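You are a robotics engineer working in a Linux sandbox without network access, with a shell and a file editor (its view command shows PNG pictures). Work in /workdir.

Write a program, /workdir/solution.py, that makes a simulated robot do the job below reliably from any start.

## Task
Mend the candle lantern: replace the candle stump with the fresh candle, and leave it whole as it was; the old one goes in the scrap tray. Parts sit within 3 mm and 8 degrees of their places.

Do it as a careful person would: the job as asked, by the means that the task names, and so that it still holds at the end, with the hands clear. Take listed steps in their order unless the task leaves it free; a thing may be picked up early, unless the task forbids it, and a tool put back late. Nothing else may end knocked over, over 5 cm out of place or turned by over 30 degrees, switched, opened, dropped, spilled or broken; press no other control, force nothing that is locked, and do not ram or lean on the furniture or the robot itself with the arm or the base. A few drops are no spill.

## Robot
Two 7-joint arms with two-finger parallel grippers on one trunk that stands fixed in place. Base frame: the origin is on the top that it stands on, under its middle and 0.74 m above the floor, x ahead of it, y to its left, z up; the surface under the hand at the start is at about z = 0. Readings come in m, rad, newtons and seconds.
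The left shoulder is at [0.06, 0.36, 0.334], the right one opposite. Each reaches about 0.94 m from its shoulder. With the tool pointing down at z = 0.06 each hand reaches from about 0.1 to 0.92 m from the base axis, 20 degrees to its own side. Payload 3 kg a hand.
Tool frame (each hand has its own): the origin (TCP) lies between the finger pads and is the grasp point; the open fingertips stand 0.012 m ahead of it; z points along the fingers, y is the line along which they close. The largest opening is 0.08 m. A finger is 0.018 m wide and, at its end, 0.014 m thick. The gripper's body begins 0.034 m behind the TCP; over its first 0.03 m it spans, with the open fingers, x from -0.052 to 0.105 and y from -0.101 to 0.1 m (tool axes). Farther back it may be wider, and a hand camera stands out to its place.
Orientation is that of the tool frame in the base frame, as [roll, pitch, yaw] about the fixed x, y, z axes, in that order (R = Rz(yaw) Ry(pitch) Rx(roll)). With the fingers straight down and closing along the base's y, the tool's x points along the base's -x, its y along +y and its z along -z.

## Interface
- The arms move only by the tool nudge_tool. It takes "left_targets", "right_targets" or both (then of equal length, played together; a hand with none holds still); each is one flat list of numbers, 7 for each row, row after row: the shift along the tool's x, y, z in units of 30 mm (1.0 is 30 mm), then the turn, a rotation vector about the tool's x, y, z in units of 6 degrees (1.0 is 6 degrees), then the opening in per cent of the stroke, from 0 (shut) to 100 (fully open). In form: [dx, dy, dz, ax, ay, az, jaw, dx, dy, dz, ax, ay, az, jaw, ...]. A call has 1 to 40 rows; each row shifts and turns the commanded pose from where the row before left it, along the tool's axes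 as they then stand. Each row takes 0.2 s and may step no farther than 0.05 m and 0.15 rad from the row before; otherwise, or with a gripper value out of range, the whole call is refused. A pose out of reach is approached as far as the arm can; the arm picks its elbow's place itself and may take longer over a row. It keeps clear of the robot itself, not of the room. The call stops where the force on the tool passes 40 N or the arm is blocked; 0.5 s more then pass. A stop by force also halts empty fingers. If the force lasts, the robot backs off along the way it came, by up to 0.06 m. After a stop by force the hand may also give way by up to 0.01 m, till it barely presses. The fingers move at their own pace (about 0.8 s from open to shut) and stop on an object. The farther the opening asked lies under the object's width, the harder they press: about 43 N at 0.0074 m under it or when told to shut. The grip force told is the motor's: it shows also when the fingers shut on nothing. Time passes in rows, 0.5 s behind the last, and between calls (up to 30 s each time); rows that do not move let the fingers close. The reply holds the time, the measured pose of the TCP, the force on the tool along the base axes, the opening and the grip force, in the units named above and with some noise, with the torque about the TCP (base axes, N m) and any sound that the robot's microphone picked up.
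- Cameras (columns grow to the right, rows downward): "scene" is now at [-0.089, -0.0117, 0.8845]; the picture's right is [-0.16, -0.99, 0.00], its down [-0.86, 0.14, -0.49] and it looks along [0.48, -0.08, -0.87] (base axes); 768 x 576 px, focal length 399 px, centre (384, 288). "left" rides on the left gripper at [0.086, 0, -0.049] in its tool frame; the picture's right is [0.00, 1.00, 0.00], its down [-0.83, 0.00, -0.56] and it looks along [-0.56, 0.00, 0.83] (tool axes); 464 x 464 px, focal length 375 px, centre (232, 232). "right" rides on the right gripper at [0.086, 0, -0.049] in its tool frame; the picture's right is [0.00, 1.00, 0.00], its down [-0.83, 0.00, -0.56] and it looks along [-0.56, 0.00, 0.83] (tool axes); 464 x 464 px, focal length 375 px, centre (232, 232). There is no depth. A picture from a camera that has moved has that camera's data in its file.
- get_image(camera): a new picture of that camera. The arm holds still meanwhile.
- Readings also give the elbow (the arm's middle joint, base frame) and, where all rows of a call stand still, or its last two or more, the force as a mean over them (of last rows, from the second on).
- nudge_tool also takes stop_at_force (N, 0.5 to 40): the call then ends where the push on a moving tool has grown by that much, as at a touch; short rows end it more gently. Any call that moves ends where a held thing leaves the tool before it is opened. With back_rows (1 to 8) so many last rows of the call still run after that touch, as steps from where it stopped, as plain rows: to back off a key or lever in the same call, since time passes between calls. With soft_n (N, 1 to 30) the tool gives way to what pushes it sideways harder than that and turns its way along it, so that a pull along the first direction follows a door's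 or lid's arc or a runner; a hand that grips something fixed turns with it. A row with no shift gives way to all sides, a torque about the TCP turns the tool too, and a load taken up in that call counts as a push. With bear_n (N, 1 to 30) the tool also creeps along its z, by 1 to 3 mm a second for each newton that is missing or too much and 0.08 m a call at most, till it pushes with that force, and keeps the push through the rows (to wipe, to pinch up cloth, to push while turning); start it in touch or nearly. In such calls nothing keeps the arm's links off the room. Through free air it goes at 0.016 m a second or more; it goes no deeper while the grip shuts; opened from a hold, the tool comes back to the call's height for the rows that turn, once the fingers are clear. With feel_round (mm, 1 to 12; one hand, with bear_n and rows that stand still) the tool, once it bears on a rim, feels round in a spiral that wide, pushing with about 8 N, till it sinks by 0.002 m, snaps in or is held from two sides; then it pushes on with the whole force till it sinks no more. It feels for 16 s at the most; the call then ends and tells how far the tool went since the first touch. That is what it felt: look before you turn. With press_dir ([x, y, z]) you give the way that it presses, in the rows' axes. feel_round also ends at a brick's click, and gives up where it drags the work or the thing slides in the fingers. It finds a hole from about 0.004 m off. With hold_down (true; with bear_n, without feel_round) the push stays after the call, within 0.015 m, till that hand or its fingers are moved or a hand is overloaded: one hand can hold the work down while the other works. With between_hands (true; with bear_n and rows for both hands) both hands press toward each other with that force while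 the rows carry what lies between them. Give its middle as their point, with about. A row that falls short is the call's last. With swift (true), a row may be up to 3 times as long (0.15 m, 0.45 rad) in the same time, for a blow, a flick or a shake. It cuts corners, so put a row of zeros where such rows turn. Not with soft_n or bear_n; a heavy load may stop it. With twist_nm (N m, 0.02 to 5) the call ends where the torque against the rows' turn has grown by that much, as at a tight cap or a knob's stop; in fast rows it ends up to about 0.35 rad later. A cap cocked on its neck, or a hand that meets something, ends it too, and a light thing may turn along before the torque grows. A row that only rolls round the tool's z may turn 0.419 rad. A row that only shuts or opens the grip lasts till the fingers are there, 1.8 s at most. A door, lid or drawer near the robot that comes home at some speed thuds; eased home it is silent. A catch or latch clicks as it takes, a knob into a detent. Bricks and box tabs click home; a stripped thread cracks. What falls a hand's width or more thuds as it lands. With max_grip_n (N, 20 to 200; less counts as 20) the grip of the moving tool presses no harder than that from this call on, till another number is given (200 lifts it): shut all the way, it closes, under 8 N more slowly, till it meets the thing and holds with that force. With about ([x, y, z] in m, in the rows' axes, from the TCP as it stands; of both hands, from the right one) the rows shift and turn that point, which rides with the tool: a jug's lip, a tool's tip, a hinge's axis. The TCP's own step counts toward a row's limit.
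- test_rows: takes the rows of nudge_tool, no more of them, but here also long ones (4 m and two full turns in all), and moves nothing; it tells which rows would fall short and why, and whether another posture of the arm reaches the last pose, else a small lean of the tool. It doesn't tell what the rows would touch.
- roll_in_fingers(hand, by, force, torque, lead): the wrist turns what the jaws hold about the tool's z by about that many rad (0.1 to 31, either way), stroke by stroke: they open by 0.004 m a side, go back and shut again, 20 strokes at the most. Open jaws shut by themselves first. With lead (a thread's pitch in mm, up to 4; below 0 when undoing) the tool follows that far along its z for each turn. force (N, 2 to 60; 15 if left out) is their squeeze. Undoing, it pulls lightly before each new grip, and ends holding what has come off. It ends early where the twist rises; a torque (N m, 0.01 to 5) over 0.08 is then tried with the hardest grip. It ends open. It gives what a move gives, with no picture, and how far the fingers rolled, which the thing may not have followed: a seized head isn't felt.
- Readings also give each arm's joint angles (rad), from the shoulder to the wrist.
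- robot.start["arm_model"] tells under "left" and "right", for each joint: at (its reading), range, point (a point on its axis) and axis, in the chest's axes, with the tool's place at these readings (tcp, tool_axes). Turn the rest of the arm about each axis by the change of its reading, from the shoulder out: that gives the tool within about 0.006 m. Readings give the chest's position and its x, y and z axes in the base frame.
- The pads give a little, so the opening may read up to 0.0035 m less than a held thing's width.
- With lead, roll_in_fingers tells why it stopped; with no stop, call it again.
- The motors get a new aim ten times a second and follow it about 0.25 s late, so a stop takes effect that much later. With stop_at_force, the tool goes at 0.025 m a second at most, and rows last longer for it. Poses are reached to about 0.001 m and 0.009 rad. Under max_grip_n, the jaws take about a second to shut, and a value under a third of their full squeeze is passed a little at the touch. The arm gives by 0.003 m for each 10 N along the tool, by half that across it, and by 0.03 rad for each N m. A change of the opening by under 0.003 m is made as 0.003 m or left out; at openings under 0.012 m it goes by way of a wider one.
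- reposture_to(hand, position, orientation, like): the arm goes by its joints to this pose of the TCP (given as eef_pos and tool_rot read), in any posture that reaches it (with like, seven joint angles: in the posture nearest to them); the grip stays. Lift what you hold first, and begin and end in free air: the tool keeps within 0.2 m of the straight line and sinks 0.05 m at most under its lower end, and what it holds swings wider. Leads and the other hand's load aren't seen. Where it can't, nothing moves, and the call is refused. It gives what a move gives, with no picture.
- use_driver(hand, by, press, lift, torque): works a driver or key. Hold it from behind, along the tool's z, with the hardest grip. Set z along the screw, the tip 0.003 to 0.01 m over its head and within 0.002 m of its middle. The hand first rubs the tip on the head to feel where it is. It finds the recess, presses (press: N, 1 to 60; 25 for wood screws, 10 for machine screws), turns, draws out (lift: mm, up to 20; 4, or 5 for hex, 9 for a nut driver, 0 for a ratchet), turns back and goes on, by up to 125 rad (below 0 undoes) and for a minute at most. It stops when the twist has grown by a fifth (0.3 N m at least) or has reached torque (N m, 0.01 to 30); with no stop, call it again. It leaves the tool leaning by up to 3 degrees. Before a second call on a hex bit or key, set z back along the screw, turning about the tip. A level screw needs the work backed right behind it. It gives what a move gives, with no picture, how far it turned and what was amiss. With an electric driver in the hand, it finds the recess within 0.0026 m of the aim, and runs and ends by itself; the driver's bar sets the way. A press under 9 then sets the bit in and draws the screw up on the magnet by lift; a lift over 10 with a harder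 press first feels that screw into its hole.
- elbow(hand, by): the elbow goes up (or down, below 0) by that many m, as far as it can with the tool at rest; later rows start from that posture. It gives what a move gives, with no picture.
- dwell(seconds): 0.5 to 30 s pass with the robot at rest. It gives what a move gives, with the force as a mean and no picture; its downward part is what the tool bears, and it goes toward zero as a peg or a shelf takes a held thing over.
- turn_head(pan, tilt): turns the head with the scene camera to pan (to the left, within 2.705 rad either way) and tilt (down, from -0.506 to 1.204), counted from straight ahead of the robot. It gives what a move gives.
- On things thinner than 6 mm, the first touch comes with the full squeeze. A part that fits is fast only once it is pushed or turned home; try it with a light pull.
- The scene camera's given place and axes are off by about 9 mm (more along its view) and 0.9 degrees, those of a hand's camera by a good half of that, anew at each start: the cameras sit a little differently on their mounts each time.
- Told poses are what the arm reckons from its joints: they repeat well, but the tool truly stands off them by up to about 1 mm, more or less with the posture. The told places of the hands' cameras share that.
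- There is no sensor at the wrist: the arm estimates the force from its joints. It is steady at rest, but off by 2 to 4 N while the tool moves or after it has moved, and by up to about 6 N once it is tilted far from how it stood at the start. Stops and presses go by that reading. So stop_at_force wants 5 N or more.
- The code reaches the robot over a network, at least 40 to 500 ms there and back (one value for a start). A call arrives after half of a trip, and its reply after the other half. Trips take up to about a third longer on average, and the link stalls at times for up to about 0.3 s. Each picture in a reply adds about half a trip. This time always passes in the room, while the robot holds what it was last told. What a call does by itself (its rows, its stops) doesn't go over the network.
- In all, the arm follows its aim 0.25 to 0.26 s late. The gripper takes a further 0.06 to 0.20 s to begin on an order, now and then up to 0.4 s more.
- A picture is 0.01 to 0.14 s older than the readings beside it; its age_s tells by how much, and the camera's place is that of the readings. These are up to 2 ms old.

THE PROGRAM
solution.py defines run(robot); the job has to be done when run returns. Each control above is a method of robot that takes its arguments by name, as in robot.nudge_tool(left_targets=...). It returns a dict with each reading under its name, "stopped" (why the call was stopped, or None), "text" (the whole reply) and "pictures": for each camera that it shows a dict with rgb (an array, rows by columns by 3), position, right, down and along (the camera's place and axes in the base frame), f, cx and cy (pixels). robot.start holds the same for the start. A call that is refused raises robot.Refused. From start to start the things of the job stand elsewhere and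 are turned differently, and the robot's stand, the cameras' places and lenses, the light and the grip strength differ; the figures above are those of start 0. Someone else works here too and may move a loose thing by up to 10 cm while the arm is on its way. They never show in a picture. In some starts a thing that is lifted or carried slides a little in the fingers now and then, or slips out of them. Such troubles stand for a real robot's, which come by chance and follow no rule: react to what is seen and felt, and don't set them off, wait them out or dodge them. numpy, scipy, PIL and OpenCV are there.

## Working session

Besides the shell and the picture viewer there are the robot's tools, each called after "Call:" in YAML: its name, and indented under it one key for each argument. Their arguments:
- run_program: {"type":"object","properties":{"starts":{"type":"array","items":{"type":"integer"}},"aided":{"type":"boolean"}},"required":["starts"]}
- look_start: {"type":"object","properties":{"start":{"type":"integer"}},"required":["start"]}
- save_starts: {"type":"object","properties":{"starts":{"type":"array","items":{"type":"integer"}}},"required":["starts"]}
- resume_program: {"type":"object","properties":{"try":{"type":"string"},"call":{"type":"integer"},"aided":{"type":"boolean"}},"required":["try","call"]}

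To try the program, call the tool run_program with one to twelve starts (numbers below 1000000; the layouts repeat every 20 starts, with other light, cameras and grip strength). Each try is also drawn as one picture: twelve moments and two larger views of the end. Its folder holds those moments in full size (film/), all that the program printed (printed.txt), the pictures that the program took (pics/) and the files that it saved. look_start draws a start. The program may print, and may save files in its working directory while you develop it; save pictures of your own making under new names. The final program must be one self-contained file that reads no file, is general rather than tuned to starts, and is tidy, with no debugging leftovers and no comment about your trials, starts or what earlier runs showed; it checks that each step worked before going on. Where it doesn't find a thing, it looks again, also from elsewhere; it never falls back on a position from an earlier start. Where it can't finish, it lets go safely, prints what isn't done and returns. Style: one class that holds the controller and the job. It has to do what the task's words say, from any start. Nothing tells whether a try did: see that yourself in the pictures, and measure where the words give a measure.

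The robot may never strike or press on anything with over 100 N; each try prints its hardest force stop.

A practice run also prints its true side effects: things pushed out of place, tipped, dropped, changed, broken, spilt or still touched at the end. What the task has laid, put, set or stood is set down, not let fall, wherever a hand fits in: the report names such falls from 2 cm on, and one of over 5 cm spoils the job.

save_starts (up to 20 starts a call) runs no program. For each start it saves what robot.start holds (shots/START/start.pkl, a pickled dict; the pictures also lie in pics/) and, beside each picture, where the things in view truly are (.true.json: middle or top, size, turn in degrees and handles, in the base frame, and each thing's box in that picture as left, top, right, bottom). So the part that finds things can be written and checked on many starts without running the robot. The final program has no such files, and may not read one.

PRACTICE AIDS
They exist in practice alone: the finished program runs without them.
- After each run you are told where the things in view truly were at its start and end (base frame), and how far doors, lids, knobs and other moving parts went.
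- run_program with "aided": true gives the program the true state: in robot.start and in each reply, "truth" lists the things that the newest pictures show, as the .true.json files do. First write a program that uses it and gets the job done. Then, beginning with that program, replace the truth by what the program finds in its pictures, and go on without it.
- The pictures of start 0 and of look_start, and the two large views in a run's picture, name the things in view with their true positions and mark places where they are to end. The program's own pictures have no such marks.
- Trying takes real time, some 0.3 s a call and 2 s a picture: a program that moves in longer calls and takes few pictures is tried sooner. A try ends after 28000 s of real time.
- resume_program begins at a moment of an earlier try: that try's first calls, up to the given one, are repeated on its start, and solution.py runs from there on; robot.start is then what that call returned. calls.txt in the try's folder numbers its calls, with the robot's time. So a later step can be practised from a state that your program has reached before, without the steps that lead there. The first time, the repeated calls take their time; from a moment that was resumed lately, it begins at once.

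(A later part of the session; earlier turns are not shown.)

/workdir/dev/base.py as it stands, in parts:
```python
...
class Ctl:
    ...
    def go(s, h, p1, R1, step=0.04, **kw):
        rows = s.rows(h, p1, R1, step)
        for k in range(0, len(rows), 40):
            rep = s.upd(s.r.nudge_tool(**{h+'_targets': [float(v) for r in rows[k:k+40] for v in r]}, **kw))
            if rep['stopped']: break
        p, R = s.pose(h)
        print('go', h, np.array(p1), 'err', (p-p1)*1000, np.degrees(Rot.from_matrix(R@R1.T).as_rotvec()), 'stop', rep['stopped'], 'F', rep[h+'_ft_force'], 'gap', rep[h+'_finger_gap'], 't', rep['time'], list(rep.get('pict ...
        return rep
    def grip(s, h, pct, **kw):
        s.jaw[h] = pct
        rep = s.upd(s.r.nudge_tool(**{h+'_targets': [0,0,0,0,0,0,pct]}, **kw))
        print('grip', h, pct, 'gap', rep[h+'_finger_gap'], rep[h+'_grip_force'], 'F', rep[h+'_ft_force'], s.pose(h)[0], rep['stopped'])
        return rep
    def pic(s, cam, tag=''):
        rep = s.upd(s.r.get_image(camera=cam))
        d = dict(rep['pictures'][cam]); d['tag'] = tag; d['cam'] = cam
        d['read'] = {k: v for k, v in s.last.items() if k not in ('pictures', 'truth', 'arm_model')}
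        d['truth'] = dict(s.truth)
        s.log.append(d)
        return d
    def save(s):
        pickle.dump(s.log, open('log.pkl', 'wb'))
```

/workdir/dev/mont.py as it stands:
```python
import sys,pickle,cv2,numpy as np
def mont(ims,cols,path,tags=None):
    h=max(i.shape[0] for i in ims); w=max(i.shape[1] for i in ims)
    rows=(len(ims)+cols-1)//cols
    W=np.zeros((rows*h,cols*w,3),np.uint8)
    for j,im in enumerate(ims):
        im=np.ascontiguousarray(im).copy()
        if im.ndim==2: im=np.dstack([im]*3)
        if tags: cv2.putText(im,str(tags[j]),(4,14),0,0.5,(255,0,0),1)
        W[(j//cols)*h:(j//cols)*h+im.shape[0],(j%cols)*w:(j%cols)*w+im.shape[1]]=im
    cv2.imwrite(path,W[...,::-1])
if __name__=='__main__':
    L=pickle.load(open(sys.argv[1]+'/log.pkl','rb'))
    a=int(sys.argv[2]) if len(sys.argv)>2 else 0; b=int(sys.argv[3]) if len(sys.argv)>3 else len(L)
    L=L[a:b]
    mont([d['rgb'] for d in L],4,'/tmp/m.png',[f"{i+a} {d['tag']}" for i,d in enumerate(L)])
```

View /tmp/p.png

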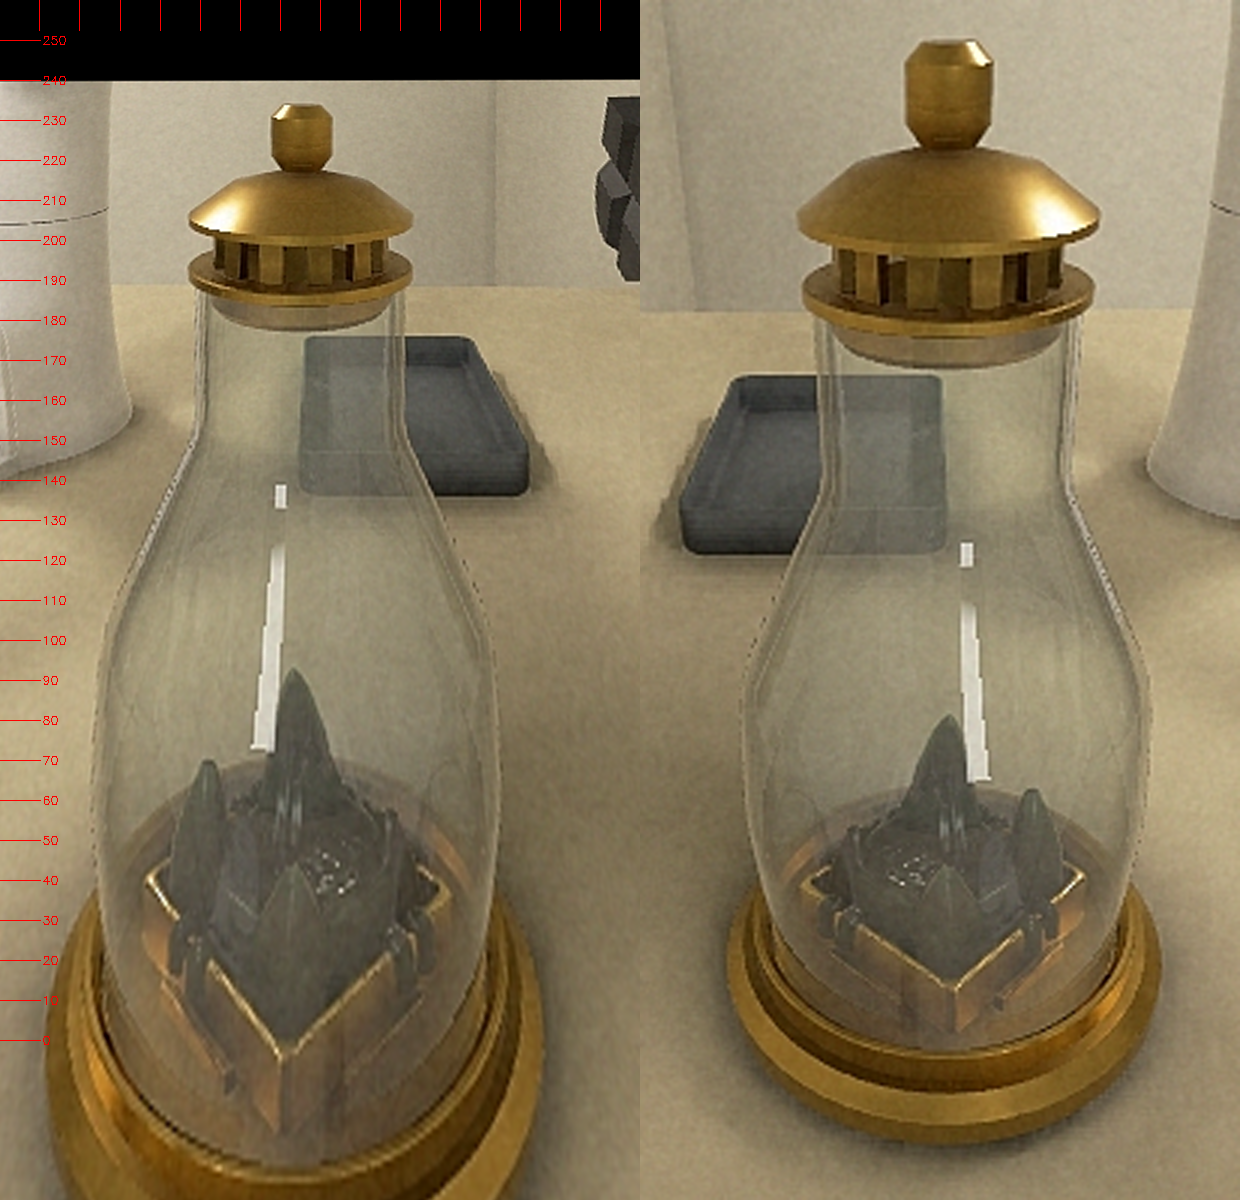

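```bash
cd /workdir; cat > dev/kin.py <<'EOF'
import numpy as np, pickle
from scipy.spatial.transform import Rotation as Rot
np.set_printoptions(precision=3, suppress=True, linewidth=200)
def down(yaw): return Rot.from_euler('z', yaw).as_matrix() @ np.diag([-1., 1., -1.])
class Arm:
    def __init__(s,m,chest):
        s.at=np.array(m['at']); s.rng=np.array(m['range']); s.pt=np.array(m['point'])+chest; s.ax=np.array(m['axis']); s.ax/=np.linalg.norm(s.ax,axis=1)[:,None]
        s.tcp=np.array(m['tcp'])+chest; s.R=np.array(m['tool_axes']).T
    def fk(s,q):
        R=np.eye(3); t=np.zeros(3); P=[];A=[]
        for i in range(7):
            P.append(R@s.pt[i]+t); A.append(R@s.ax[i])
            r=Rot.from_rotvec(s.ax[i]*(q[i]-s.at[i])).as_matrix()
            t=t+R@(s.pt[i]-r@s.pt[i]); R=R@r
        return R@s.tcp+t,R@s.R,np.array(P),np.array(A)
    def ik(s,p,R,q3,q0):
        q=np.array(q0,float); q[2]=q3
        idx=[0,1,3,4,5,6]
        for it in range(80):
            pp,RR,P,A=s.fk(q)
            e=np.r_[p-pp,0.3*Rot.from_matrix(R@RR.T).as_rotvec()]
            if np.linalg.norm(e)<2e-4: return q
            J=np.vstack([np.cross(A,pp-P).T,0.3*A.T])[:,idx]
            dq=np.linalg.solve(J.T@J+1e-4*np.eye(6),J.T@e)
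            q[idx]+=dq*min(1,0.4/np.abs(dq).max())
            q=np.clip(q,s.rng[:,0],s.rng[:,1])
        return None
if __name__=='__main__':
    s=pickle.load(open('shots/0/start.pkl','rb'))
    a=Arm(s['arm_model']['right'],np.array(s['chest position']))
    for z in (0.03,0.17,0.3,0.42):
      for r in (0.15,0.2,0.22,0.25,0.28,0.3,0.33,0.4,0.5,0.6,0.7,0.75,0.78,0.8):
        out=[]
        for q3 in (0,0.5,1.0):
            q=a.ik(np.array([0.06+r,-0.36,z]),down(0),q3,a.at)
            out.append('None'.ljust(52) if q is None else str(q).ljust(52))
        print(z,r,*out)
EOF
python3 dev/kin.py; python3 -c "
import pickle
for d in pickle.load(open('/workdir/runs/002_start0/log.pkl','rb')): print(d['tag'], d['read']['left_joint angles'], d['read']['left_elbow'])
for i in range(20):
    s=pickle.load(open(f'/workdir/shots/{i}/start.pkl','rb')); print(s['left_joint angles'], s['right_joint angles'], s['left_tool_rot'], s['right_tool_rot'])
"
```

```text
0.03 0.15 None                                                 None                                                 None                                                
0.03 0.2 None                                                 None                                                 None                                                
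0.03 0.22 None                                                 None                                                 None                                                
0.03 0.25 None                                                 None                                                 [-0.757  0.495  1.     2.884  1.511 -0.412 -1.323]  
0.03 0.28 [-0.     0.203  0.     3.029 -0.    -0.09  -0.   ]   None                                                 [-0.784  0.588  1.     2.741  1.674 -0.488 -1.558]  
0.03 0.3 [ 0.001  0.218  0.     2.974  0.004 -0.05  -0.003]   None                                                 None                                                
0.03 0.33 [ 0.004  0.245  0.     2.889  0.016  0.007 -0.012]   [-0.77   0.329  0.5    2.779 -1.145  0.171  0.847]   [-1.347  0.59   1.     2.738 -1.466  0.49   1.017]  
0.03 0.4 [-0.     0.327  0.     2.682  0.     0.132 -0.   ]   [-0.679  0.406  0.5    2.616 -0.867  0.251  0.637]   [-1.248  0.715  1.     2.553 -1.348  0.601  0.92 ]  
0.03 0.5 [-0.     0.472  0.     2.362 -0.     0.308 -0.   ]   [-0.592  0.556  0.5    2.32  -0.69   0.409  0.49 ]   [-1.106  0.898  1.     2.253 -1.252  0.766  0.805]  
0.03 0.6 [-0.     0.65   0.     1.996 -0.     0.495 -0.   ]   [-0.513  0.742  0.5    1.963 -0.619  0.592  0.403]   [-0.942  1.076  1.     1.903 -1.193  0.922  0.684]  
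0.03 0.7 [-0.     0.883  0.     1.538 -0.     0.721 -0.   ]   [-0.41   0.973  0.5    1.511 -0.579  0.809  0.312]   [-0.73   1.255  1.     1.461 -1.142  1.074  0.528]  
0.03 0.75 [-0.     1.046  0.     1.224 -0.     0.872 -0.   ]   [-0.333  1.127  0.5    1.2   -0.562  0.948  0.249]   [-0.58   1.359  1.     1.156 -1.113  1.161  0.417]  
0.03 0.78 [-0.     1.191  0.     0.949 -0.     1.001 -0.   ]   [-0.262  1.26   0.5    0.927 -0.549  1.065  0.192]   [-0.447  1.444  1.     0.887 -1.089  1.229  0.318]  
0.03 0.8 [-0.     1.394  0.     0.572 -0.     1.176 -0.   ]   [-0.152  1.452  0.5    0.528 -0.53   1.227  0.108]   None                                                
0.17 0.15 None                                                 None                                                 None                                                
0.17 0.2 None                                                 None                                                 None                                                
0.17 0.22 None                                                 None                                                 None                                                
0.17 0.25 None                                                 None                                                 None                                                
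0.17 0.28 None                                                 None                                                 [-0.743 -0.797  1.     3.02   0.909  0.868 -0.609]  
0.17 0.3 [-0.    -0.461  0.     3.025 -0.     0.577 -0.   ]   [-0.383 -0.501  0.5    3.011  0.408  0.619 -0.276]   [-0.784 -0.695  1.     2.967  0.849  0.8   -0.579]  
0.17 0.33 [-0.    -0.351  0.     2.935 -0.     0.558 -0.   ]   [-0.419 -0.387  0.5    2.925  0.333  0.586 -0.231]   [-0.839 -0.551  1.     2.889  0.736  0.716 -0.513]  
0.17 0.4 [-0.    -0.139  0.     2.72  -0.     0.561 -0.   ]   [-0.477 -0.156  0.5    2.718  0.14   0.566 -0.101]   [-0.943 -0.239  1.     2.708  0.363  0.596 -0.261]  
0.17 0.5 [-0.     0.116  0.     2.394 -0.     0.632 -0.   ]   [-0.506  0.133  0.5    2.392 -0.107  0.635  0.077]   [-1.015  0.222  1.     2.384 -0.307  0.659  0.218]  
0.17 0.6 [-0.     0.362  0.     2.026 -0.     0.754 -0.   ]   [-0.48   0.41   0.5    2.019 -0.276  0.778  0.184]   [-0.925  0.627  1.     1.987 -0.679  0.905  0.437]  
0.17 0.7 [-0.     0.637  0.     1.571 -0.     0.934 -0.   ]   [-0.402  0.704  0.5    1.558 -0.383  0.978  0.214]   [-0.735  0.944  1.     1.52  -0.842  1.151  0.433]  
0.17 0.75 [-0.     0.813  0.     1.264 -0.     1.064 -0.   ]   [-0.335  0.881  0.5    1.25  -0.425  1.113  0.197]   [-0.595  1.095  1.     1.214 -0.897  1.277  0.373]  
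0.17 0.78 [-0.     0.956  0.     1.011 -0.     1.175 -0.   ]   [-0.273  1.019  0.5    0.995 -0.449  1.223  0.169]   [-0.474  1.2    1.     0.958 -0.929  1.366  0.306]  
0.17 0.8 [-0.     1.112  0.     0.728 -0.     1.301 -0.   ]   [-0.2    1.163  0.5    0.713 -0.469  1.341  0.128]   [-0.334  1.303  1.     0.67  -0.956  1.454  0.22 ]  
0.3 0.15 None                                                 None                                                 None                                                
0.3 0.2 None                                                 [-0.553 -1.422  0.5    3.025  0.494  1.524 -0.498]   None                                                
0.3 0.22 [-0.    -1.176  0.     3.021 -0.     1.296 -0.   ]   [-0.536 -1.3    0.5    2.993  0.485  1.431 -0.464]   None                                                
0.3 0.25 [-0.    -1.018  0.     2.962 -0.     1.198 -0.   ]   [-0.521 -1.13   0.5    2.937  0.465  1.312 -0.421]   None                                                
0.3 0.28 [-0.    -0.875  0.     2.896 -0.     1.12  -0.   ]   [-0.516 -0.976  0.5    2.875  0.438  1.214 -0.381]   None                                                
0.3 0.3 [-0.    -0.786  0.     2.849 -0.     1.079 -0.   ]   [-0.515 -0.881  0.5    2.831  0.415  1.16  -0.354]   None                                                
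0.3 0.33 [-0.    -0.664  0.     2.775 -0.     1.031 -0.   ]   [-0.515 -0.747  0.5    2.76   0.375  1.094 -0.313]   [-1.204 -1.313  1.     2.681  0.95   1.574 -0.821]  
0.3 0.4 [-0.    -0.413  0.     2.585 -0.     0.969 -0.   ]   [-0.518 -0.468  0.5    2.578  0.261  0.997 -0.208]   [-1.092 -0.78   1.     2.538  0.69   1.192 -0.553]  
0.3 0.5 [-0.    -0.105  0.     2.279 -0.     0.968 -0.   ]   [-0.51  -0.12   0.5    2.278  0.069  0.97  -0.052]   [-1.029 -0.196  1.     2.275  0.198  0.983 -0.149]  
0.3 0.6 [-0.     0.184  0.     1.916 -0.     1.042 -0.   ]   [-0.471  0.208  0.5    1.915 -0.115  1.047  0.078]   [-0.918  0.321  1.     1.907 -0.306  1.077  0.206]  
0.3 0.7 [-0.     0.503  0.     1.444 -0.     1.195 -0.   ]   [-0.383  0.554  0.5    1.437 -0.272  1.219  0.148]   [-0.704  0.743  1.     1.414 -0.627  1.323  0.326]  
0.3 0.75 [-0.     0.715  0.     1.097 -0.     1.33  -0.   ]   [-0.301  0.769  0.5    1.087 -0.348  1.363  0.148]   [-0.535  0.944  1.     1.059 -0.754  1.477  0.294]  
0.3 0.78 [-0.     0.927  0.     0.729 -0.     1.485 -0.   ]   [-0.204  0.975  0.5    0.714 -0.409  1.519  0.116]   [-0.346  1.107  1.     0.677 -0.853  1.616  0.21 ]  
0.3 0.8 None                                                 None                                                 None                                                
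0.42 0.15 [-0.    -1.401  0.     2.769 -0.     1.774 -0.   ]   None                                                 None                                                
0.42 0.2 [-0.    -1.21   0.     2.724 -0.     1.628 -0.   ]   [-1.13  -1.523  0.5    2.66   0.54   1.943 -0.889]   None                                                
0.42 0.22 [-0.    -1.134  0.     2.699 -0.     1.576 -0.   ]   [-0.971 -1.385  0.5    2.651  0.507  1.817 -0.736]   None                                                
0.42 0.25 [-0.    -1.021  0.     2.656 -0.     1.507 -0.   ]   [-0.843 -1.222  0.5    2.62   0.471  1.685 -0.601]   None                                                
0.42 0.28 [-0.    -0.912  0.     2.607 -0.     1.447 -0.   ]   [-0.765 -1.078  0.5    2.578  0.436  1.584 -0.506]   None                                                
0.42 0.3 [-0.    -0.84   0.     2.57  -0.     1.412 -0.   ]   [-0.727 -0.989  0.5    2.545  0.412  1.527 -0.454]   None                                                
0.42 0.33 [-0.    -0.735  0.     2.509 -0.     1.368 -0.   ]   [-0.683 -0.861  0.5    2.49   0.375  1.456 -0.386]   None                                                
0.42 0.4 [-0.    -0.503  0.     2.345 -0.     1.299 -0.   ]   [-0.616 -0.585  0.5    2.336  0.275  1.34  -0.253]   None                                                
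0.42 0.5 [ 0.    -0.192  0.     2.059 -0.     1.275 -0.   ]   [-0.546 -0.221  0.5    2.057  0.11   1.281 -0.088]   [-1.15  -0.393  1.     2.046  0.339  1.33  -0.27 ]  
0.42 0.6 [-0.     0.119  0.     1.691 -0.     1.331 -0.   ]   [-0.467  0.134  0.5    1.691 -0.066  1.333  0.045]   [-0.911  0.207  1.     1.688 -0.178  1.344  0.12 ]  
0.42 0.7 [-0.     0.496  0.     1.147 -0.     1.498 -0.   ]   [-0.333  0.54   0.5    1.142 -0.249  1.517  0.118]   [-0.603  0.693  1.     1.121 -0.568  1.594  0.257]  
0.42 0.75 None                                                 None                                                 None                                                
0.42 0.78 None                                                 None                                                 None                                                
0.42 0.8 None                                                 None                                                 None                                                
a [0.483, -0.304, 0.377, 2.304, 0.119, 1.122, 0.791] [0.0269, 0.3431, 0.6589]
b [0.614, -0.503, 0.48, 2.552, 0.26, 1.058, 0.911] [-0.0339, 0.3799, 0.646]
c [0.576, -0.368, 0.508, 2.613, 0.237, 0.871, 0.899] [-0.0012, 0.352, 0.6549]
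d [0.737, -0.384, 0.342, 2.594, 0.159, 0.916, -0.044] [0.007, 0.371, 0.6561]
e [0.827, -0.613, 0.147, 2.794, 0.106, 0.953, -0.682] [-0.027, 0.437, 0.6388]
side [-0.014, -1.183, 0.913, 3.032, 1.283, 1.241, -1.62] [-0.2131, 0.2911, 0.5]
side2 [-0.148, -1.354, 1.025, 3.032, 1.407, 1.445, -1.679] [-0.2261, 0.2459, 0.444]
cand [-0.763, -1.325, 1.115, 2.78, 1.077, 1.491, -0.497] [-0.1039, 0.1011, 0.4461]
cand2 [-0.848, -1.009, 1.546, 2.838, 1.367, 1.042, -0.499] [-0.0537, 0.106, 0.5041]
cand3 [-0.939, -0.956, 1.677, 2.815, 1.436, 0.962, -0.935] [-0.0289, 0.099, 0.5087]
[0.295, -0.157, 0.094, 2.004, 0.014, 1.293, 0.382] [0.187, -0.262, 0.11, 2.161, 0.03, 1.243, 0.283] [-3.142, 0.001, 3.14] [3.142, 0.0, -3.142]
[0.141, -0.042, 0.08, 1.991, 0.003, 1.19, 0.22] [0.084, -0.473, 0.141, 2.433, 0.07, 1.178, 0.183] [3.142, 0.0, -3.141] [-3.142, 0.0, 3.141]
[0.122, -0.485, 0.042, 2.353, 0.021, 1.274, 0.154] [0.363, 0.086, 0.089, 1.716, -0.007, 1.342, 0.454] [-3.141, 0.0, -3.142] [3.141, 0.0, 3.141]
[0.04, -0.466, -0.026, 2.335, -0.01, 1.272, 0.023] [0.581, -0.272, 0.145, 2.035, 0.04, 1.375, 0.714] [3.142, 0.0, -3.14] [3.142, 0.0, 3.141]
[0.6, 0.026, 0.122, 1.927, -0.005, 1.187, 0.726] [0.009, -0.82, -0.044, 2.58, -0.033, 1.381, -0.014] [-3.141, 0.002, -3.14] [3.142, -0.001, -3.142]
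[0.019, -0.175, 0.065, 1.93, 0.01, 1.386, 0.079] [0.297, -0.099, 0.094, 1.855, 0.007, 1.389, 0.389] [3.141, 0.0, 3.14] [-3.14, -0.002, 3.14]
[0.145, 0.117, 0.079, 1.642, -0.009, 1.382, 0.225] [0.281, -0.239, 0.113, 2.107, 0.028, 1.272, 0.382] [-3.142, 0.0, 3.142] [-3.142, 0.0, -3.14]
[0.272, -0.07, 0.08, 1.934, 0.007, 1.278, 0.353] [0.079, 0.03, 0.066, 1.73, -0.002, 1.382, 0.145] [3.142, 0.0, -3.142] [-3.142, 0.0, -3.14]
[-0.291, -0.866, -0.068, 2.438, -0.052, 1.567, -0.335] [0.548, 0.096, 0.112, 1.796, -0.01, 1.25, 0.661] [-3.141, 0.0, -3.142] [-3.141, 0.0, 3.141]
[0.243, -0.089, 0.08, 2.068, 0.007, 1.162, 0.319] [0.058, -0.077, 0.031, 1.998, 0.002, 1.22, 0.089] [3.141, 0.0, -3.142] [-3.141, 0.0, -3.141]
[0.677, 0.065, 0.084, 1.735, -0.005, 1.344, 0.759] [-0.265, -0.709, -0.07, 2.461, -0.045, 1.388, -0.309] [3.14, -0.002, 3.14] [3.141, 0.0, 3.141]
[0.096, -0.419, 0.168, 2.166, 0.07, 1.391, 0.237] [0.211, -0.166, 0.094, 1.97, 0.016, 1.337, 0.3] [3.142, 0.0, 3.141] [-3.142, 0.0, -3.141]
[0.136, 0.154, 0.077, 1.546, -0.012, 1.443, 0.209] [0.087, -0.422, 0.079, 2.15, 0.033, 1.414, 0.154] [-3.142, 0.0, 3.14] [3.141, 0.0, 3.142]
[0.316, -0.113, 0.089, 1.918, 0.01, 1.337, 0.401] [0.04, -0.204, 0.04, 1.974, 0.009, 1.37, 0.077] [-3.142, 0.0, -3.142] [-3.141, 0.0, -3.14]
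[0.112, 0.089, 0.051, 1.614, -0.005, 1.438, 0.164] [0.129, 0.086, 0.099, 1.634, -0.009, 1.424, 0.229] [-3.141, 0.0, 3.142] [-3.141, 0.0, 3.141]
[0.604, 0.04, 0.129, 1.908, -0.005, 1.192, 0.735] [-0.511, -0.51, -0.049, 2.238, -0.024, 1.414, -0.55] [3.141, 0.0, -3.14] [3.141, 0.0, -3.14]
[-0.15, -0.271, -0.009, 2.033, -0.002, 1.379, -0.157] [0.592, -0.045, 0.08, 1.998, 0.003, 1.189, 0.668] [3.142, 0.0, -3.14] [-3.142, 0.0, -3.14]
[0.11, -0.511, 0.026, 2.424, 0.01, 1.229, 0.133] [0.278, -0.138, 0.099, 1.901, 0.014, 1.379, 0.374] [3.139, 0.0, -3.14] [3.141, 0.0, 3.141]
[-0.112, -0.742, -0.026, 2.545, -0.019, 1.34, -0.127] [0.553, 0.101, 0.243, 1.646, -0.026, 1.398, 0.799] [3.142, -0.004, -3.142] [-3.14, 0.002, 3.142]
[-0.164, -0.227, -0.003, 2.101, -0.002, 1.267, -0.168] [0.304, 0.136, 0.086, 1.703, -0.012, 1.3, 0.391] [3.141, 0.0, -3.142] [-3.141, 0.0, -3.141]
```

```bash
cd /workdir; cat > dev/e2.py <<'EOF'
def run(robot):
    c = Ctl(robot)
    T = lambda n: np.array(c.truth[n]['centre'])
    def show(*ns):
        for n in ns: print('   TRUE', n, c.truth[n]['centre'], c.truth[n]['yaw'], c.truth[n]['tilt'], c.truth[n]['foot_top_z'])
    L = T('lantern foot'); C = T('fresh candle')
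    h = 'left'
    def at(P, z, yaw, **kw): return c.go(h, [P[0], P[1], z], down(yaw), **kw)
    y0 = -1.0
    PC = [0.20, -0.13]; PG = [0.40, -0.16]
    at(L, 0.30, y0); c.pic(h, 'lantern')
    at(L, 0.227, y0); c.pic(h, 'cap open')
    c.grip(h, 0); c.pic(h, 'cap held'); show('smoke cap')
    at(L, 0.27, y0); c.pic(h, 'cap up'); show('smoke cap', 'glass chimney')
    at(PC, 0.27, y0); at(PC, 0.06, y0); c.pic(h, 'cap low')
    at(PC, 0.035, y0, stop_at_force=6); c.pic(h, 'cap down'); show('smoke cap')
    c.grip(h, 100); at(PC, 0.10, y0); c.pic(h, 'cap parked'); show('smoke cap')
    at(PC, 0.26, y0); at(L, 0.26, y0); c.pic(h, 'chimney')
    at(L, 0.175, y0); c.pic(h, 'chim open'); c.grip(h, 0); c.pic(h, 'chim held'); show('glass chimney')
    at(L, 0.27, y0); c.pic(h, 'chim up'); show('glass chimney', 'lantern foot')
    at(PG, 0.27, y0); c.pic(h, 'chim carried'); at(PG, 0.17, y0); at(PG, 0.15, y0, stop_at_force=6); c.pic(h, 'chim down'); show('glass chimney')
    c.grip(h, 100); at(PG, 0.24, y0); c.pic(h, 'chim parked'); show('glass chimney')
    ys = np.radians(-43)
    at(L, 0.24, ys); c.pic(h, 'stump high'); at(L, 0.12, ys); c.pic(h, 'stump'); at(L, 0.12, ys - 0.8); c.pic(h, 'stump'); at(L, 0.09, ys); c.pic(h, 'stump')
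    at(L, 0.045, ys, stop_at_force=8); c.pic(h, 'stump open'); c.grip(h, 0); c.pic(h, 'stump held'); show('candle stump')
    at(L, 0.12, ys); c.pic(h, 'stump up'); show('candle stump', 'lantern foot')
    at(L, 0.25, ys); TR = [0.31, -0.32]; at(TR, 0.25, -np.pi/2); c.pic(h, 'tray'); at(TR, 0.06, -np.pi/2); at(TR, 0.02, -np.pi/2, stop_at_force=6); c.pic(h, 'stump down'); show('candle stump')
    c.grip(h, 100); at(TR, 0.12, -np.pi/2); c.pic(h, 'stump in tray'); at(TR, 0.25, -np.pi/2)
    at(L, 0.25, ys); c.pic(h, 'foot'); at(L, 0.12, ys); c.pic(h, 'foot'); at(L, 0.07, ys); c.pic(h, 'foot'); at(L, 0.07, ys-0.8); c.pic(h, 'foot'); at(L, 0.15, ys)
    yc = np.radians(156-180)
    at(C, 0.15, yc); c.pic(h, 'candle'); at(C, 0.04, yc); c.pic(h, 'candle open'); c.grip(h, 0); c.pic(h, 'candle held'); show('fresh candle')
    at(C, 0.12, yc); c.pic(h, 'candle up'); at(L, 0.12, ys); c.pic(h, 'candle over'); at(L, 0.075, ys); c.pic(h, 'candle over'); show('fresh candle')
    at(L, 0.045, ys, stop_at_force=6); c.pic(h, 'candle down'); show('fresh candle', 'lantern foot')
    c.grip(h, 100); at(L, 0.13, ys); c.pic(h, 'candle in'); show('fresh candle')
    at(L, 0.25, ys); at(PG, 0.25, y0); at(PG, 0.159, y0); c.grip(h, 0); at(PG, 0.27, y0); at(L, 0.27, y0); c.pic(h, 'chim over'); at(L, 0.195, y0); c.pic(h, 'chim over')
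    at(L, 0.165, y0, stop_at_force=6); c.pic(h, 'chim down'); show('glass chimney', 'lantern foot'); c.grip(h, 100); at(L, 0.26, y0); c.pic(h, 'chim in')
    at(PC, 0.26, y0); at(PC, 0.044, y0); c.grip(h, 0); at(PC, 0.27, y0); at(L, 0.27, y0); c.pic(h, 'cap over'); at(L, 0.242, y0); c.pic(h, 'cap over')
    at(L, 0.215, y0, stop_at_force=6); show('smoke cap'); c.grip(h, 100); at(L, 0.32, y0); c.pic(h, 'done'); show('smoke cap', 'glass chimney', 'fresh candle', 'lantern foot')
    c.save()
EOF
cat dev/base.py dev/e2.py > solution.py
```

```text
(no output)
```

Call:
run_program:
  starts: [0]
  aided: true

```text
start 0: the program ran to its end; ended at 143 s after 109 calls; force stops 1, the hardest at 40 N; side effects: none; picture: runs/003_start0/film.png
truly, at the start (base frame, m): lantern foot middle [0.251, 0.001, 0.013], turned -43.0 degrees; fresh candle middle [0.362, 0.239, 0.032], turned 156.0 degrees; glass chimney middle [0.251, 0.001, 0.104], turned -43.0 degrees; smoke cap middle [0.251, 0.001, 0.209], turned -43.0 degrees; candle stump middle [0.251, 0.001, 0.045], turned -43.0 degrees; scrap tray top [0.31, -0.36, 0.004], turned -90.0 degrees; leaflet middle [0.604, 0.012, 0.133], turned -72.0 degrees
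truly, at the end (base frame, m): lantern foot middle [0.307, -0.047, 0.013], turned -40.0 degrees; fresh candle middle [0.175, 0.113, 0.028], turned -56.0 degrees; glass chimney middle [0.294, -0.057, 0.065], turned 94.0 degrees; smoke cap middle [0.201, -0.129, 0.026], turned -43.0 degrees; candle stump middle [0.31, -0.319, 0.033], turned -90.0 degrees; scrap tray top [0.31, -0.36, 0.004], turned -90.0 degrees; leaflet middle [0.604, 0.012, 0.133], turned -72.0 degrees
-0.1603  0.1592] None
go left [ 0.4  -0.16  0.27] err [ 0.3  0.1 -0.4] [-0.1113  0.1731  0.0806] stop None F [-0.1, -0.8, -1.7] gap 0.053 t 115.9 []
go left [0.251 0.001 0.27 ] err [0.2 0.9 0. ] [0.0838 0.0816 0.0807] stop None F [0.4, 0.1, -2.5] gap 0.053 t 118.1 []
go left [0.251 0.001 0.195] err [-0.2 -1.2  2.6] [0.1635 0.4866 0.1963] stop None F [-0.2, -2.8, 5.7] gap 0.053 t 120.0 []
go left [0.251 0.001 0.165] err [-0.1 -0.6 23.8] [-0.2883 -0.2934 -0.0336] stop stopped in row 1 (left hand): the force on the tool changed by as much as was asked; the commanded pose now lies on the row's line, as far along as the tool got F [-0.2, 0.1, -0.9] gap 0.053 t 122.2 []
   TRUE glass chimney [0.237, 0.024, 0.125] -45.0 25 [0.02, 0.23]
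   TRUE lantern foot [0.307, -0.047, 0.013] -40.0 0 [0.0, 0.025]
grip left 100 gap 0.08 0.0 F [0.2, -0.4, 1.3] [0.251  0.0003 0.1891] None
go left [0.251 0.001 0.26 ] err [ 0.   0.9 -0.2] [-0.0369 -0.4726  0.0243] stop None F [0.2, -1.6, -0.2] gap 0.08 t 125.2 []
go left [ 0.2  -0.13  0.26] err [-0.9 -0.3  0.5] [-0.0126  0.0197 -0.3204] stop None F [0.4, -0.2, 0.6] gap 0.08 t 127.5 []
go left [ 0.2   -0.13   0.044] err [-0.2 -0.5 32.3] [ 0.3523 -0.0178  0.1947] stop stopped in row 6 (left hand): the force on the tool passed its limit at 40 N (the readings are from after the stop); the commanded pose is now the measured one F [-0.1, -0.4, 2.1] gap 0.08 t 129.6 []
grip left 0 gap 0.0 32.9 F [0.1, -0.1, 1.6] [ 0.1999 -0.1304  0.0764] None
go left [ 0.2  -0.13  0.27] err [ 1.1  0.7 -0.4] [-0.0907  0.4589  0.0813] stop None F [0.4, -0.1, -0.4] gap 0.0 t 133.4 []
go left [0.251 0.001 0.27 ] err [-0.1 -0.3  0. ] [-0.1437 -0.2005 -0.0911] stop None F [0.4, -1.5, 0.7] gap 0.0 t 135.0 []
go left [0.251 0.001 0.242] err [0.  0.2 0.5] [ 0.2077 -0.1113  0.0231] stop None F [0.1, -1.0, 1.0] gap 0.0 t 136.7 []
go left [0.251 0.001 0.215] err [-0.3  0.   0. ] [ 0.1111 -0.1733 -0.0913] stop None F [0.9, -0.7, 1.3] gap 0.0 t 139.5 []
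   TRUE smoke cap [0.201, -0.129, 0.026] -43.0 0 [0.0, 0.052]
grip left 100 gap 0.08 0.0 F [0.9, -0.7, 1.3] [0.2507 0.0011 0.215 ] None
go left [0.251 0.001 0.32 ] err [ 0.3 -0.1  0.3] [-0.1729  0.2698 -0.0913] stop None F [0.2, -0.2, 1.8] gap 0.08 t 142.7 []
   TRUE smoke cap [0.201, -0.129, 0.026] -43.0 0 [0.0, 0.052]
   TRUE glass chimney [0.294, -0.057, 0.065] 94.0 105 [-0.013, 0.144]
   TRUE fresh candle [0.175, 0.113, 0.028] -56.0 95 [-0.004, 0.059]
   TRUE lantern foot [0.307, -0.047, 0.013] -40.0 0 [0.0, 0.025]
```

```bash
cd /workdir; cut -c1-260 runs/003_start0/printed.txt | head -100; python3 dev/mont.py runs/003_start0 0 16
```

```text
go left [0.251 0.001 0.3  ] err [-0.6  0.2 -0.9] [-0.0184  0.0286  0.0806] stop None F [1.5, 0.2, 0.5] gap 0.08 t 2.5 []
go left [0.251 0.001 0.227] err [0.8 0.5 0.8] [ 0.0975 -0.0459 -0.034 ] stop None F [1.7, 0.0, 0.6] gap 0.08 t 4.3 []
grip left 0 gap 0.0148 43.2 F [0.4, -0.6, 5.0] [0.2514 0.0007 0.2301] None
   TRUE smoke cap [0.252, 0.002, 0.209] -43.0 0 [0.183, 0.235]
go left [0.251 0.001 0.27 ] err [ 0.8  0.8 -1.9] [ 0.0494 -0.0768  0.0806] stop None F [-0.5, -1.4, 0.7] gap 0.0148 t 8.2 []
   TRUE smoke cap [0.252, 0.003, 0.247] -43.0 0 [0.221, 0.273]
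   TRUE glass chimney [0.251, 0.001, 0.104] -43.0 0 [0.016, 0.191]
go left [ 0.2  -0.13  0.27] err [-1.   0.1 -0.3] [-0.0581  0.4109 -0.3772] stop None F [-0.1, 0.0, -0.6] gap 0.0148 t 10.4 []
go left [ 0.2  -0.13  0.06] err [ 1.4 -0.4  0.2] [-0.0469 -0.1388  0.1953] stop None F [0.0, 0.2, 0.4] gap 0.0148 t 12.5 []
go left [ 0.2   -0.13   0.035] err [ 0.9  0.  12.1] [-0.1119 -0.2491  0.3101] stop stopped in row 1 (left hand): the force on the tool changed by as much as was asked; the commanded pose now lies on the row's line, as far along as the tool got F [0.1, 0.1, 1.4
   TRUE smoke cap [0.201, -0.129, 0.026] -43.0 0 [0.0, 0.052]
grip left 100 gap 0.08 0.1 F [-0.5, -0.3, 0.4] [ 0.2006 -0.1301  0.0469] None
go left [ 0.2  -0.13  0.1 ] err [-0.3  0.6  0.7] [ 0.1748  0.1521 -0.2058] stop None F [0.0, -1.3, 0.8] gap 0.08 t 18.3 []
   TRUE smoke cap [0.201, -0.129, 0.026] -43.0 0 [0.0, 0.052]
go left [ 0.2  -0.13  0.26] err [-0.1 -0.2  0.1] [-0.0777 -0.0908  0.4244] stop None F [0.3, -0.6, 0.7] gap 0.08 t 20.6 []
go left [0.251 0.001 0.26 ] err [ 0.1 -0.1 -0.7] [-0.1149 -0.033  -0.3205] stop None F [-0.4, -0.4, 1.2] gap 0.08 t 22.2 []
go left [0.251 0.001 0.175] err [-0.6  0.5  0.2] [0.0469 0.1388 0.1953] stop None F [-0.2, 0.1, 1.2] gap 0.08 t 24.2 []
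grip left 0 gap 0.0534 43.1 F [-0.7, -0.3, 1.1] [0.2502 0.0013 0.1755] None
   TRUE glass chimney [0.251, 0.001, 0.104] -43.0 0 [0.016, 0.191]
go left [0.251 0.001 0.27 ] err [0.2 0.  0. ] [0.0467 0.1388 0.3099] stop None F [0.3, -0.2, -2.0] gap 0.0534 t 28.8 []
   TRUE glass chimney [0.252, 0.0, 0.198] -43.0 0 [0.11, 0.286]
   TRUE lantern foot [0.251, 0.001, 0.013] -43.0 0 [0.0, 0.025]
go left [ 0.4  -0.16  0.27] err [-2.7  1.7 -0.7] [-0.084  -0.0814 -0.2058] stop None F [-0.4, -0.6, -2.8] gap 0.0534 t 31.4 []
go left [ 0.4  -0.16  0.17] err [-0.4  0.8  0.5] [ 0.1457 -0.0151 -0.2059] stop None F [0.2, -1.2, -1.4] gap 0.0534 t 33.5 []
go left [ 0.4  -0.16  0.15] err [-0.1  0.3  9.5] [-0.0958 -0.1694 -0.3203] stop stopped in row 1 (left hand): the force on the tool changed by as much as was asked; the commanded pose now lies on the row's line, as far along as the tool got F [0.5, -0.9, -2.0]
   TRUE glass chimney [0.401, -0.16, 0.088] -43.0 0 [0.0, 0.175]
grip left 100 gap 0.08 0.0 F [0.5, -0.8, 0.0] [ 0.4    -0.1599  0.1596] None
go left [ 0.4  -0.16  0.24] err [ -0.4   0.  -12.6] [0.3864 0.141  0.3095] stop None F [-0.3, -0.7, 0.1] gap 0.08 t 38.8 []
   TRUE glass chimney [0.401, -0.16, 0.088] -43.0 0 [0.0, 0.175]
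go left [0.251 0.001 0.24 ] err [ 0.2  0.2 -1.1] [-0.1394 -0.1834 -0.1203] stop None F [0.6, -1.1, 1.9] gap 0.08 t 41.4 []
go left [0.251 0.001 0.12 ] err [-0.4  0.1  1.4] [ 0.0449  0.3499 -0.0053] stop None F [0.6, 0.8, 1.4] gap 0.08 t 43.4 []
go left [0.251 0.001 0.12 ] err [ 0.  -0.4 -0.4] [ 0.0006 -0.034  -0.2923] stop None F [1.0, -0.7, 0.9] gap 0.08 t 46.2 []
go left [0.251 0.001 0.09 ] err [0.2 0.5 0.5] [-0.2288  0.056   0.2805] stop None F [-0.7, -0.5, 1.4] gap 0.08 t 49.1 []
go left [0.251 0.001 0.045] err [ 0.1  0.2 -0.6] [ 0.2678 -0.0144  0.1085] stop None F [0.2, 0.1, 0.6] gap 0.08 t 52.3 []
grip left 0 gap 0.0569 42.8 F [-0.2, 0.1, 0.6] [0.2509 0.0009 0.0447] None
   TRUE candle stump [0.251, 0.002, 0.045] -43.0 0 [0.016, 0.074]
go left [0.251 0.001 0.12 ] err [ 0.   0.7 -0.3] [ 0.0669 -0.0621  0.2234] stop None F [0.8, -1.5, -0.5] gap 0.0569 t 56.6 []
   TRUE candle stump [0.251, 0.002, 0.12] -43.0 0 [0.091, 0.149]
   TRUE lantern foot [0.251, 0.001, 0.013] -43.0 0 [0.0, 0.025]
go left [0.251 0.001 0.25 ] err [-0.8  0.4 -0.9] [-0.0716  0.2244 -0.4067] stop None F [0.8, -0.9, -0.4] gap 0.0569 t 58.9 []
go left [ 0.31 -0.32  0.25] err [ 1.4 -0.7  1.2] [ 0.1156 -0.4921  0.2404] stop None F [-0.3, -0.5, 0.8] gap 0.0569 t 61.5 []
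go left [ 0.31 -0.32  0.06] err [-0.7 -0.1  1.1] [-0.4013 -0.0901 -0.3318] stop None F [-0.8, -0.4, 0.7] gap 0.0569 t 64.0 []
go left [ 0.31 -0.32  0.02] err [-0.2  0.2 13.2] [ 0.2293 -0.0909  0.1834] stop stopped in row 2 (left hand): the force on the tool changed by as much as was asked; the commanded pose now lies on the row's line, as far along as the tool got F [-0.6, -0.4, 1.9]
   TRUE candle stump [0.311, -0.319, 0.033] -90.0 0 [0.004, 0.062]
grip left 100 gap 0.08 0.1 F [-0.9, -0.7, 1.1] [ 0.3097 -0.3199  0.0332] None
go left [ 0.31 -0.32  0.12] err [ 0.4  1.1 -0.6] [-0.1718 -0.0236  0.1836] stop None F [-1.3, -1.3, 0.2] gap 0.08 t 69.8 []
go left [ 0.31 -0.32  0.25] err [-1.4 -0.4  0.2] [-0.0005 -0.2058 -0.2748] stop None F [0.0, 0.3, 0.7] gap 0.08 t 72.0 []
go left [0.251 0.001 0.25 ] err [ 0.4 -0.3 -0.4] [-0.1    -0.1417  0.1088] stop None F [-0.1, -1.1, 0.8] gap 0.08 t 74.7 []
go left [0.251 0.001 0.12 ] err [-1.  -0.2  0.8] [-0.0724  0.2242 -0.0056] stop None F [-0.4, 1.1, 1.4] gap 0.08 t 76.9 []
go left [0.251 0.001 0.07 ] err [ 0.   0.4 -0.7] [ 0.0116  0.146  -0.1203] stop None F [-0.2, -0.3, 0.0] gap 0.08 t 78.7 []
go left [0.251 0.001 0.07 ] err [0.5 0.5 0.5] [ 0.4075 -0.3708 -0.3509] stop None F [0.1, -1.8, 0.5] gap 0.08 t 81.5 []
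go left [0.251 0.001 0.15 ] err [ 0.7 -0.6  0.6] [-0.4453  0.4124  0.3953] stop None F [0.5, -1.0, 0.3] gap 0.08 t 84.4 []
go left [0.362 0.239 0.15 ] err [-0.4  0.3  1.5] [0.2347 0.021  0.0162] stop None F [0.5, -2.6, 0.3] gap 0.08 t 86.7 []
go left [0.362 0.239 0.04 ] err [ 0.7  0.3 -0.1] [ 0.2462 -0.235   0.0167] stop None F [-0.5, -0.1, 1.0] gap 0.08 t 88.7 []
grip left 0 gap 0.0499 43.0 F [-0.4, 0.4, 1.2] [0.3626 0.2394 0.0399] None
   TRUE fresh candle [0.363, 0.24, 0.032] 156.0 0 [0.0, 0.064]
go left [0.362 0.239 0.12 ] err [ 0.3 -0.4 -0.6] [ 0.031  -0.0138 -0.0409] stop None F [0.4, -0.6, -0.6] gap 0.0499 t 94.0 []
go left [0.251 0.001 0.12 ] err [ 0.  -0.1  1. ] [-0.1503  0.1406 -0.1777] stop None F [0.2, -0.4, -0.2] gap 0.0499 t 96.8 []
go left [0.251 0.001 0.075] err [1.1 0.9 0.5] [ 0.0953  0.0678 -0.1204] stop None F [1.3, 0.0, -0.8] gap 0.0499 t 98.8 []
   TRUE fresh candle [0.252, 0.002, 0.067] 137.0 0 [0.035, 0.099]
go left [0.251 0.001 0.045] err [ 0.1  0.8 20.3] [ 0.0953  0.0678 -0.1204] stop stopped in row 1 (left hand): the force on the tool changed by as much as was asked; the commanded pose now lies on the row's line, as far along as the tool got F [0.6, -0.3, 0.2] 
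   TRUE fresh candle [0.251, 0.002, 0.057] 137.0 0 [0.025, 0.089]
   TRUE lantern foot [0.307, -0.047, 0.013] -40.0 0 [0.0, 0.025]
grip left 100 gap 0.08 0.1 F [0.5, -0.7, 2.1] [0.2507 0.0008 0.0647] None
go left [0.251 0.001 0.13 ] err [-0.4  0.3 -0.1] [-0.2198 -0.1868  0.2233] stop None F [-1.2, -1.1, 0.0] gap 0.08 t 105.1 []
   TRUE fresh candle [0.203, 0.057, 0.028] -48.0 95 [-0.004, 0.059]
go left [0.251 0.001 0.25 ] err [-1.1  0.1  0.2] [0.061  0.0998 0.1088] stop None F [-1.0, -0.4, 0.2] gap 0.08 t 107.3 []
go left [ 0.4  -0.16  0.25] err [ 0.6  0.7 -0.7] [0.2593 0.1265 0.1378] stop None F [0.6, -0.3, 1.4] gap 0.08 t 109.4 []
go left [ 0.4   -0.16   0.159] err [-0.9 -0.2  0.2] [0.1147 0.0335 0.1379] stop None F [0.2, -1.2, 1.0] gap 0.08 t 110.9 []
grip left 0 gap 0.053 43.6 F [0.6, -1.1, 0.6] [ 0.3997 -0.1603  0.1592] None
go left [ 0.4  -0.16  0.27] err [ 0.3  0.1 -0.4] [-0.1113  0.1731  0.0806] stop None F [-0.1, -0.8, -1.7] gap 0.053 t 115.9 []
go left [0.251 0.001 0.27 ] err [0.2 0.9 0. ] [0.0838 0.0816 0.0807] stop None F [0.4, 0.1, -2.5] gap 0.053 t 118.1 []
go left [0.251 0.001 0.195] err [-0.2 -1.2  2.6] [0.1635 0.4866 0.1963] stop None F [-0.2, -2.8, 5.7] gap 0.053 t 120.0 []
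go left [0.251 0.001 0.165] err [-0.1 -0.6 23.8] [-0.2883 -0.2934 -0.0336] stop stopped in row 1 (left hand): the force on the tool changed by as much as was asked; the commanded pose now lies on the row's line, as far along as the tool got F [-0.2, 0.1, -0.9]
   TRUE glass chimney [0.237, 0.024, 0.125] -45.0 25 [0.02, 0.23]
   TRUE lantern foot [0.307, -0.047, 0.013] -40.0 0 [0.0, 0.025]
grip left 100 gap 0.08 0.0 F [0.2, -0.4, 1.3] [0.251  0.0003 0.1891] None
go left [0.251 0.001 0.26 ] err [ 0.   0.9 -0.2] [-0.0369 -0.4726  0.0243] stop None F [0.2, -1.6, -0.2] gap 0.08 t 125.2 []
go left [ 0.2  -0.13  0.26] err [-0.9 -0.3  0.5] [-0.0126  0.0197 -0.3204] stop None F [0.4, -0.2, 0.6] gap 0.08 t 127.5 []
go left [ 0.2   -0.13   0.044] err [-0.2 -0.5 32.3] [ 0.3523 -0.0178  0.1947] stop stopped in row 6 (left hand): the force on the tool passed its limit at 40 N (the readings are from after the stop); the commanded pose is now the measured one F [-0.1, -0.4, 2.
grip left 0 gap 0.0 32.9 F [0.1, -0.1, 1.6] [ 0.1999 -0.1304  0.0764] None
go left [ 0.2  -0.13  0.27] err [ 1.1  0.7 -0.4] [-0.0907  0.4589  0.0813] stop None F [0.4, -0.1, -0.4] gap 0.0 t 133.4 []
go left [0.251 0.001 0.27 ] err [-0.1 -0.3  0. ] [-0.1437 -0.2005 -0.0911] stop None F [0.4, -1.5, 0.7] gap 0.0 t 135.0 []
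go left [0.251 0.001 0.242] err [0.  0.2 0.5] [ 0.2077 -0.1113  0.0231] stop None F [0.1, -1.0, 1.0] gap 0.0 t 136.7 []
go left [0.251 0.001 0.215] err [-0.3  0.   0. ] [ 0.1111 -0.1733 -0.0913] stop None F [0.9, -0.7, 1.3] gap 0.0 t 139.5 []
   TRUE smoke cap [0.201, -0.129, 0.026] -43.0 0 [0.0, 0.052]
grip left 100 gap 0.08 0.0 F [0.9, -0.7, 1.3] [0.2507 0.0011 0.215 ] None
go left [0.251 0.001 0.32 ] err [ 0.3 -0.1  0.3] [-0.1729  0.2698 -0.0913] stop None F [0.2, -0.2, 1.8] gap 0.08 t 142.7 []
   TRUE smoke cap [0.201, -0.129, 0.026] -43.0 0 [0.0, 0.052]
   TRUE glass chimney [0.294, -0.057, 0.065] 94.0 105 [-0.013, 0.144]
   TRUE fresh candle [0.175, 0.113, 0.028] -56.0 95 [-0.004, 0.059]
   TRUE lantern foot [0.307, -0.047, 0.013] -40.0 0 [0.0, 0.025]
```

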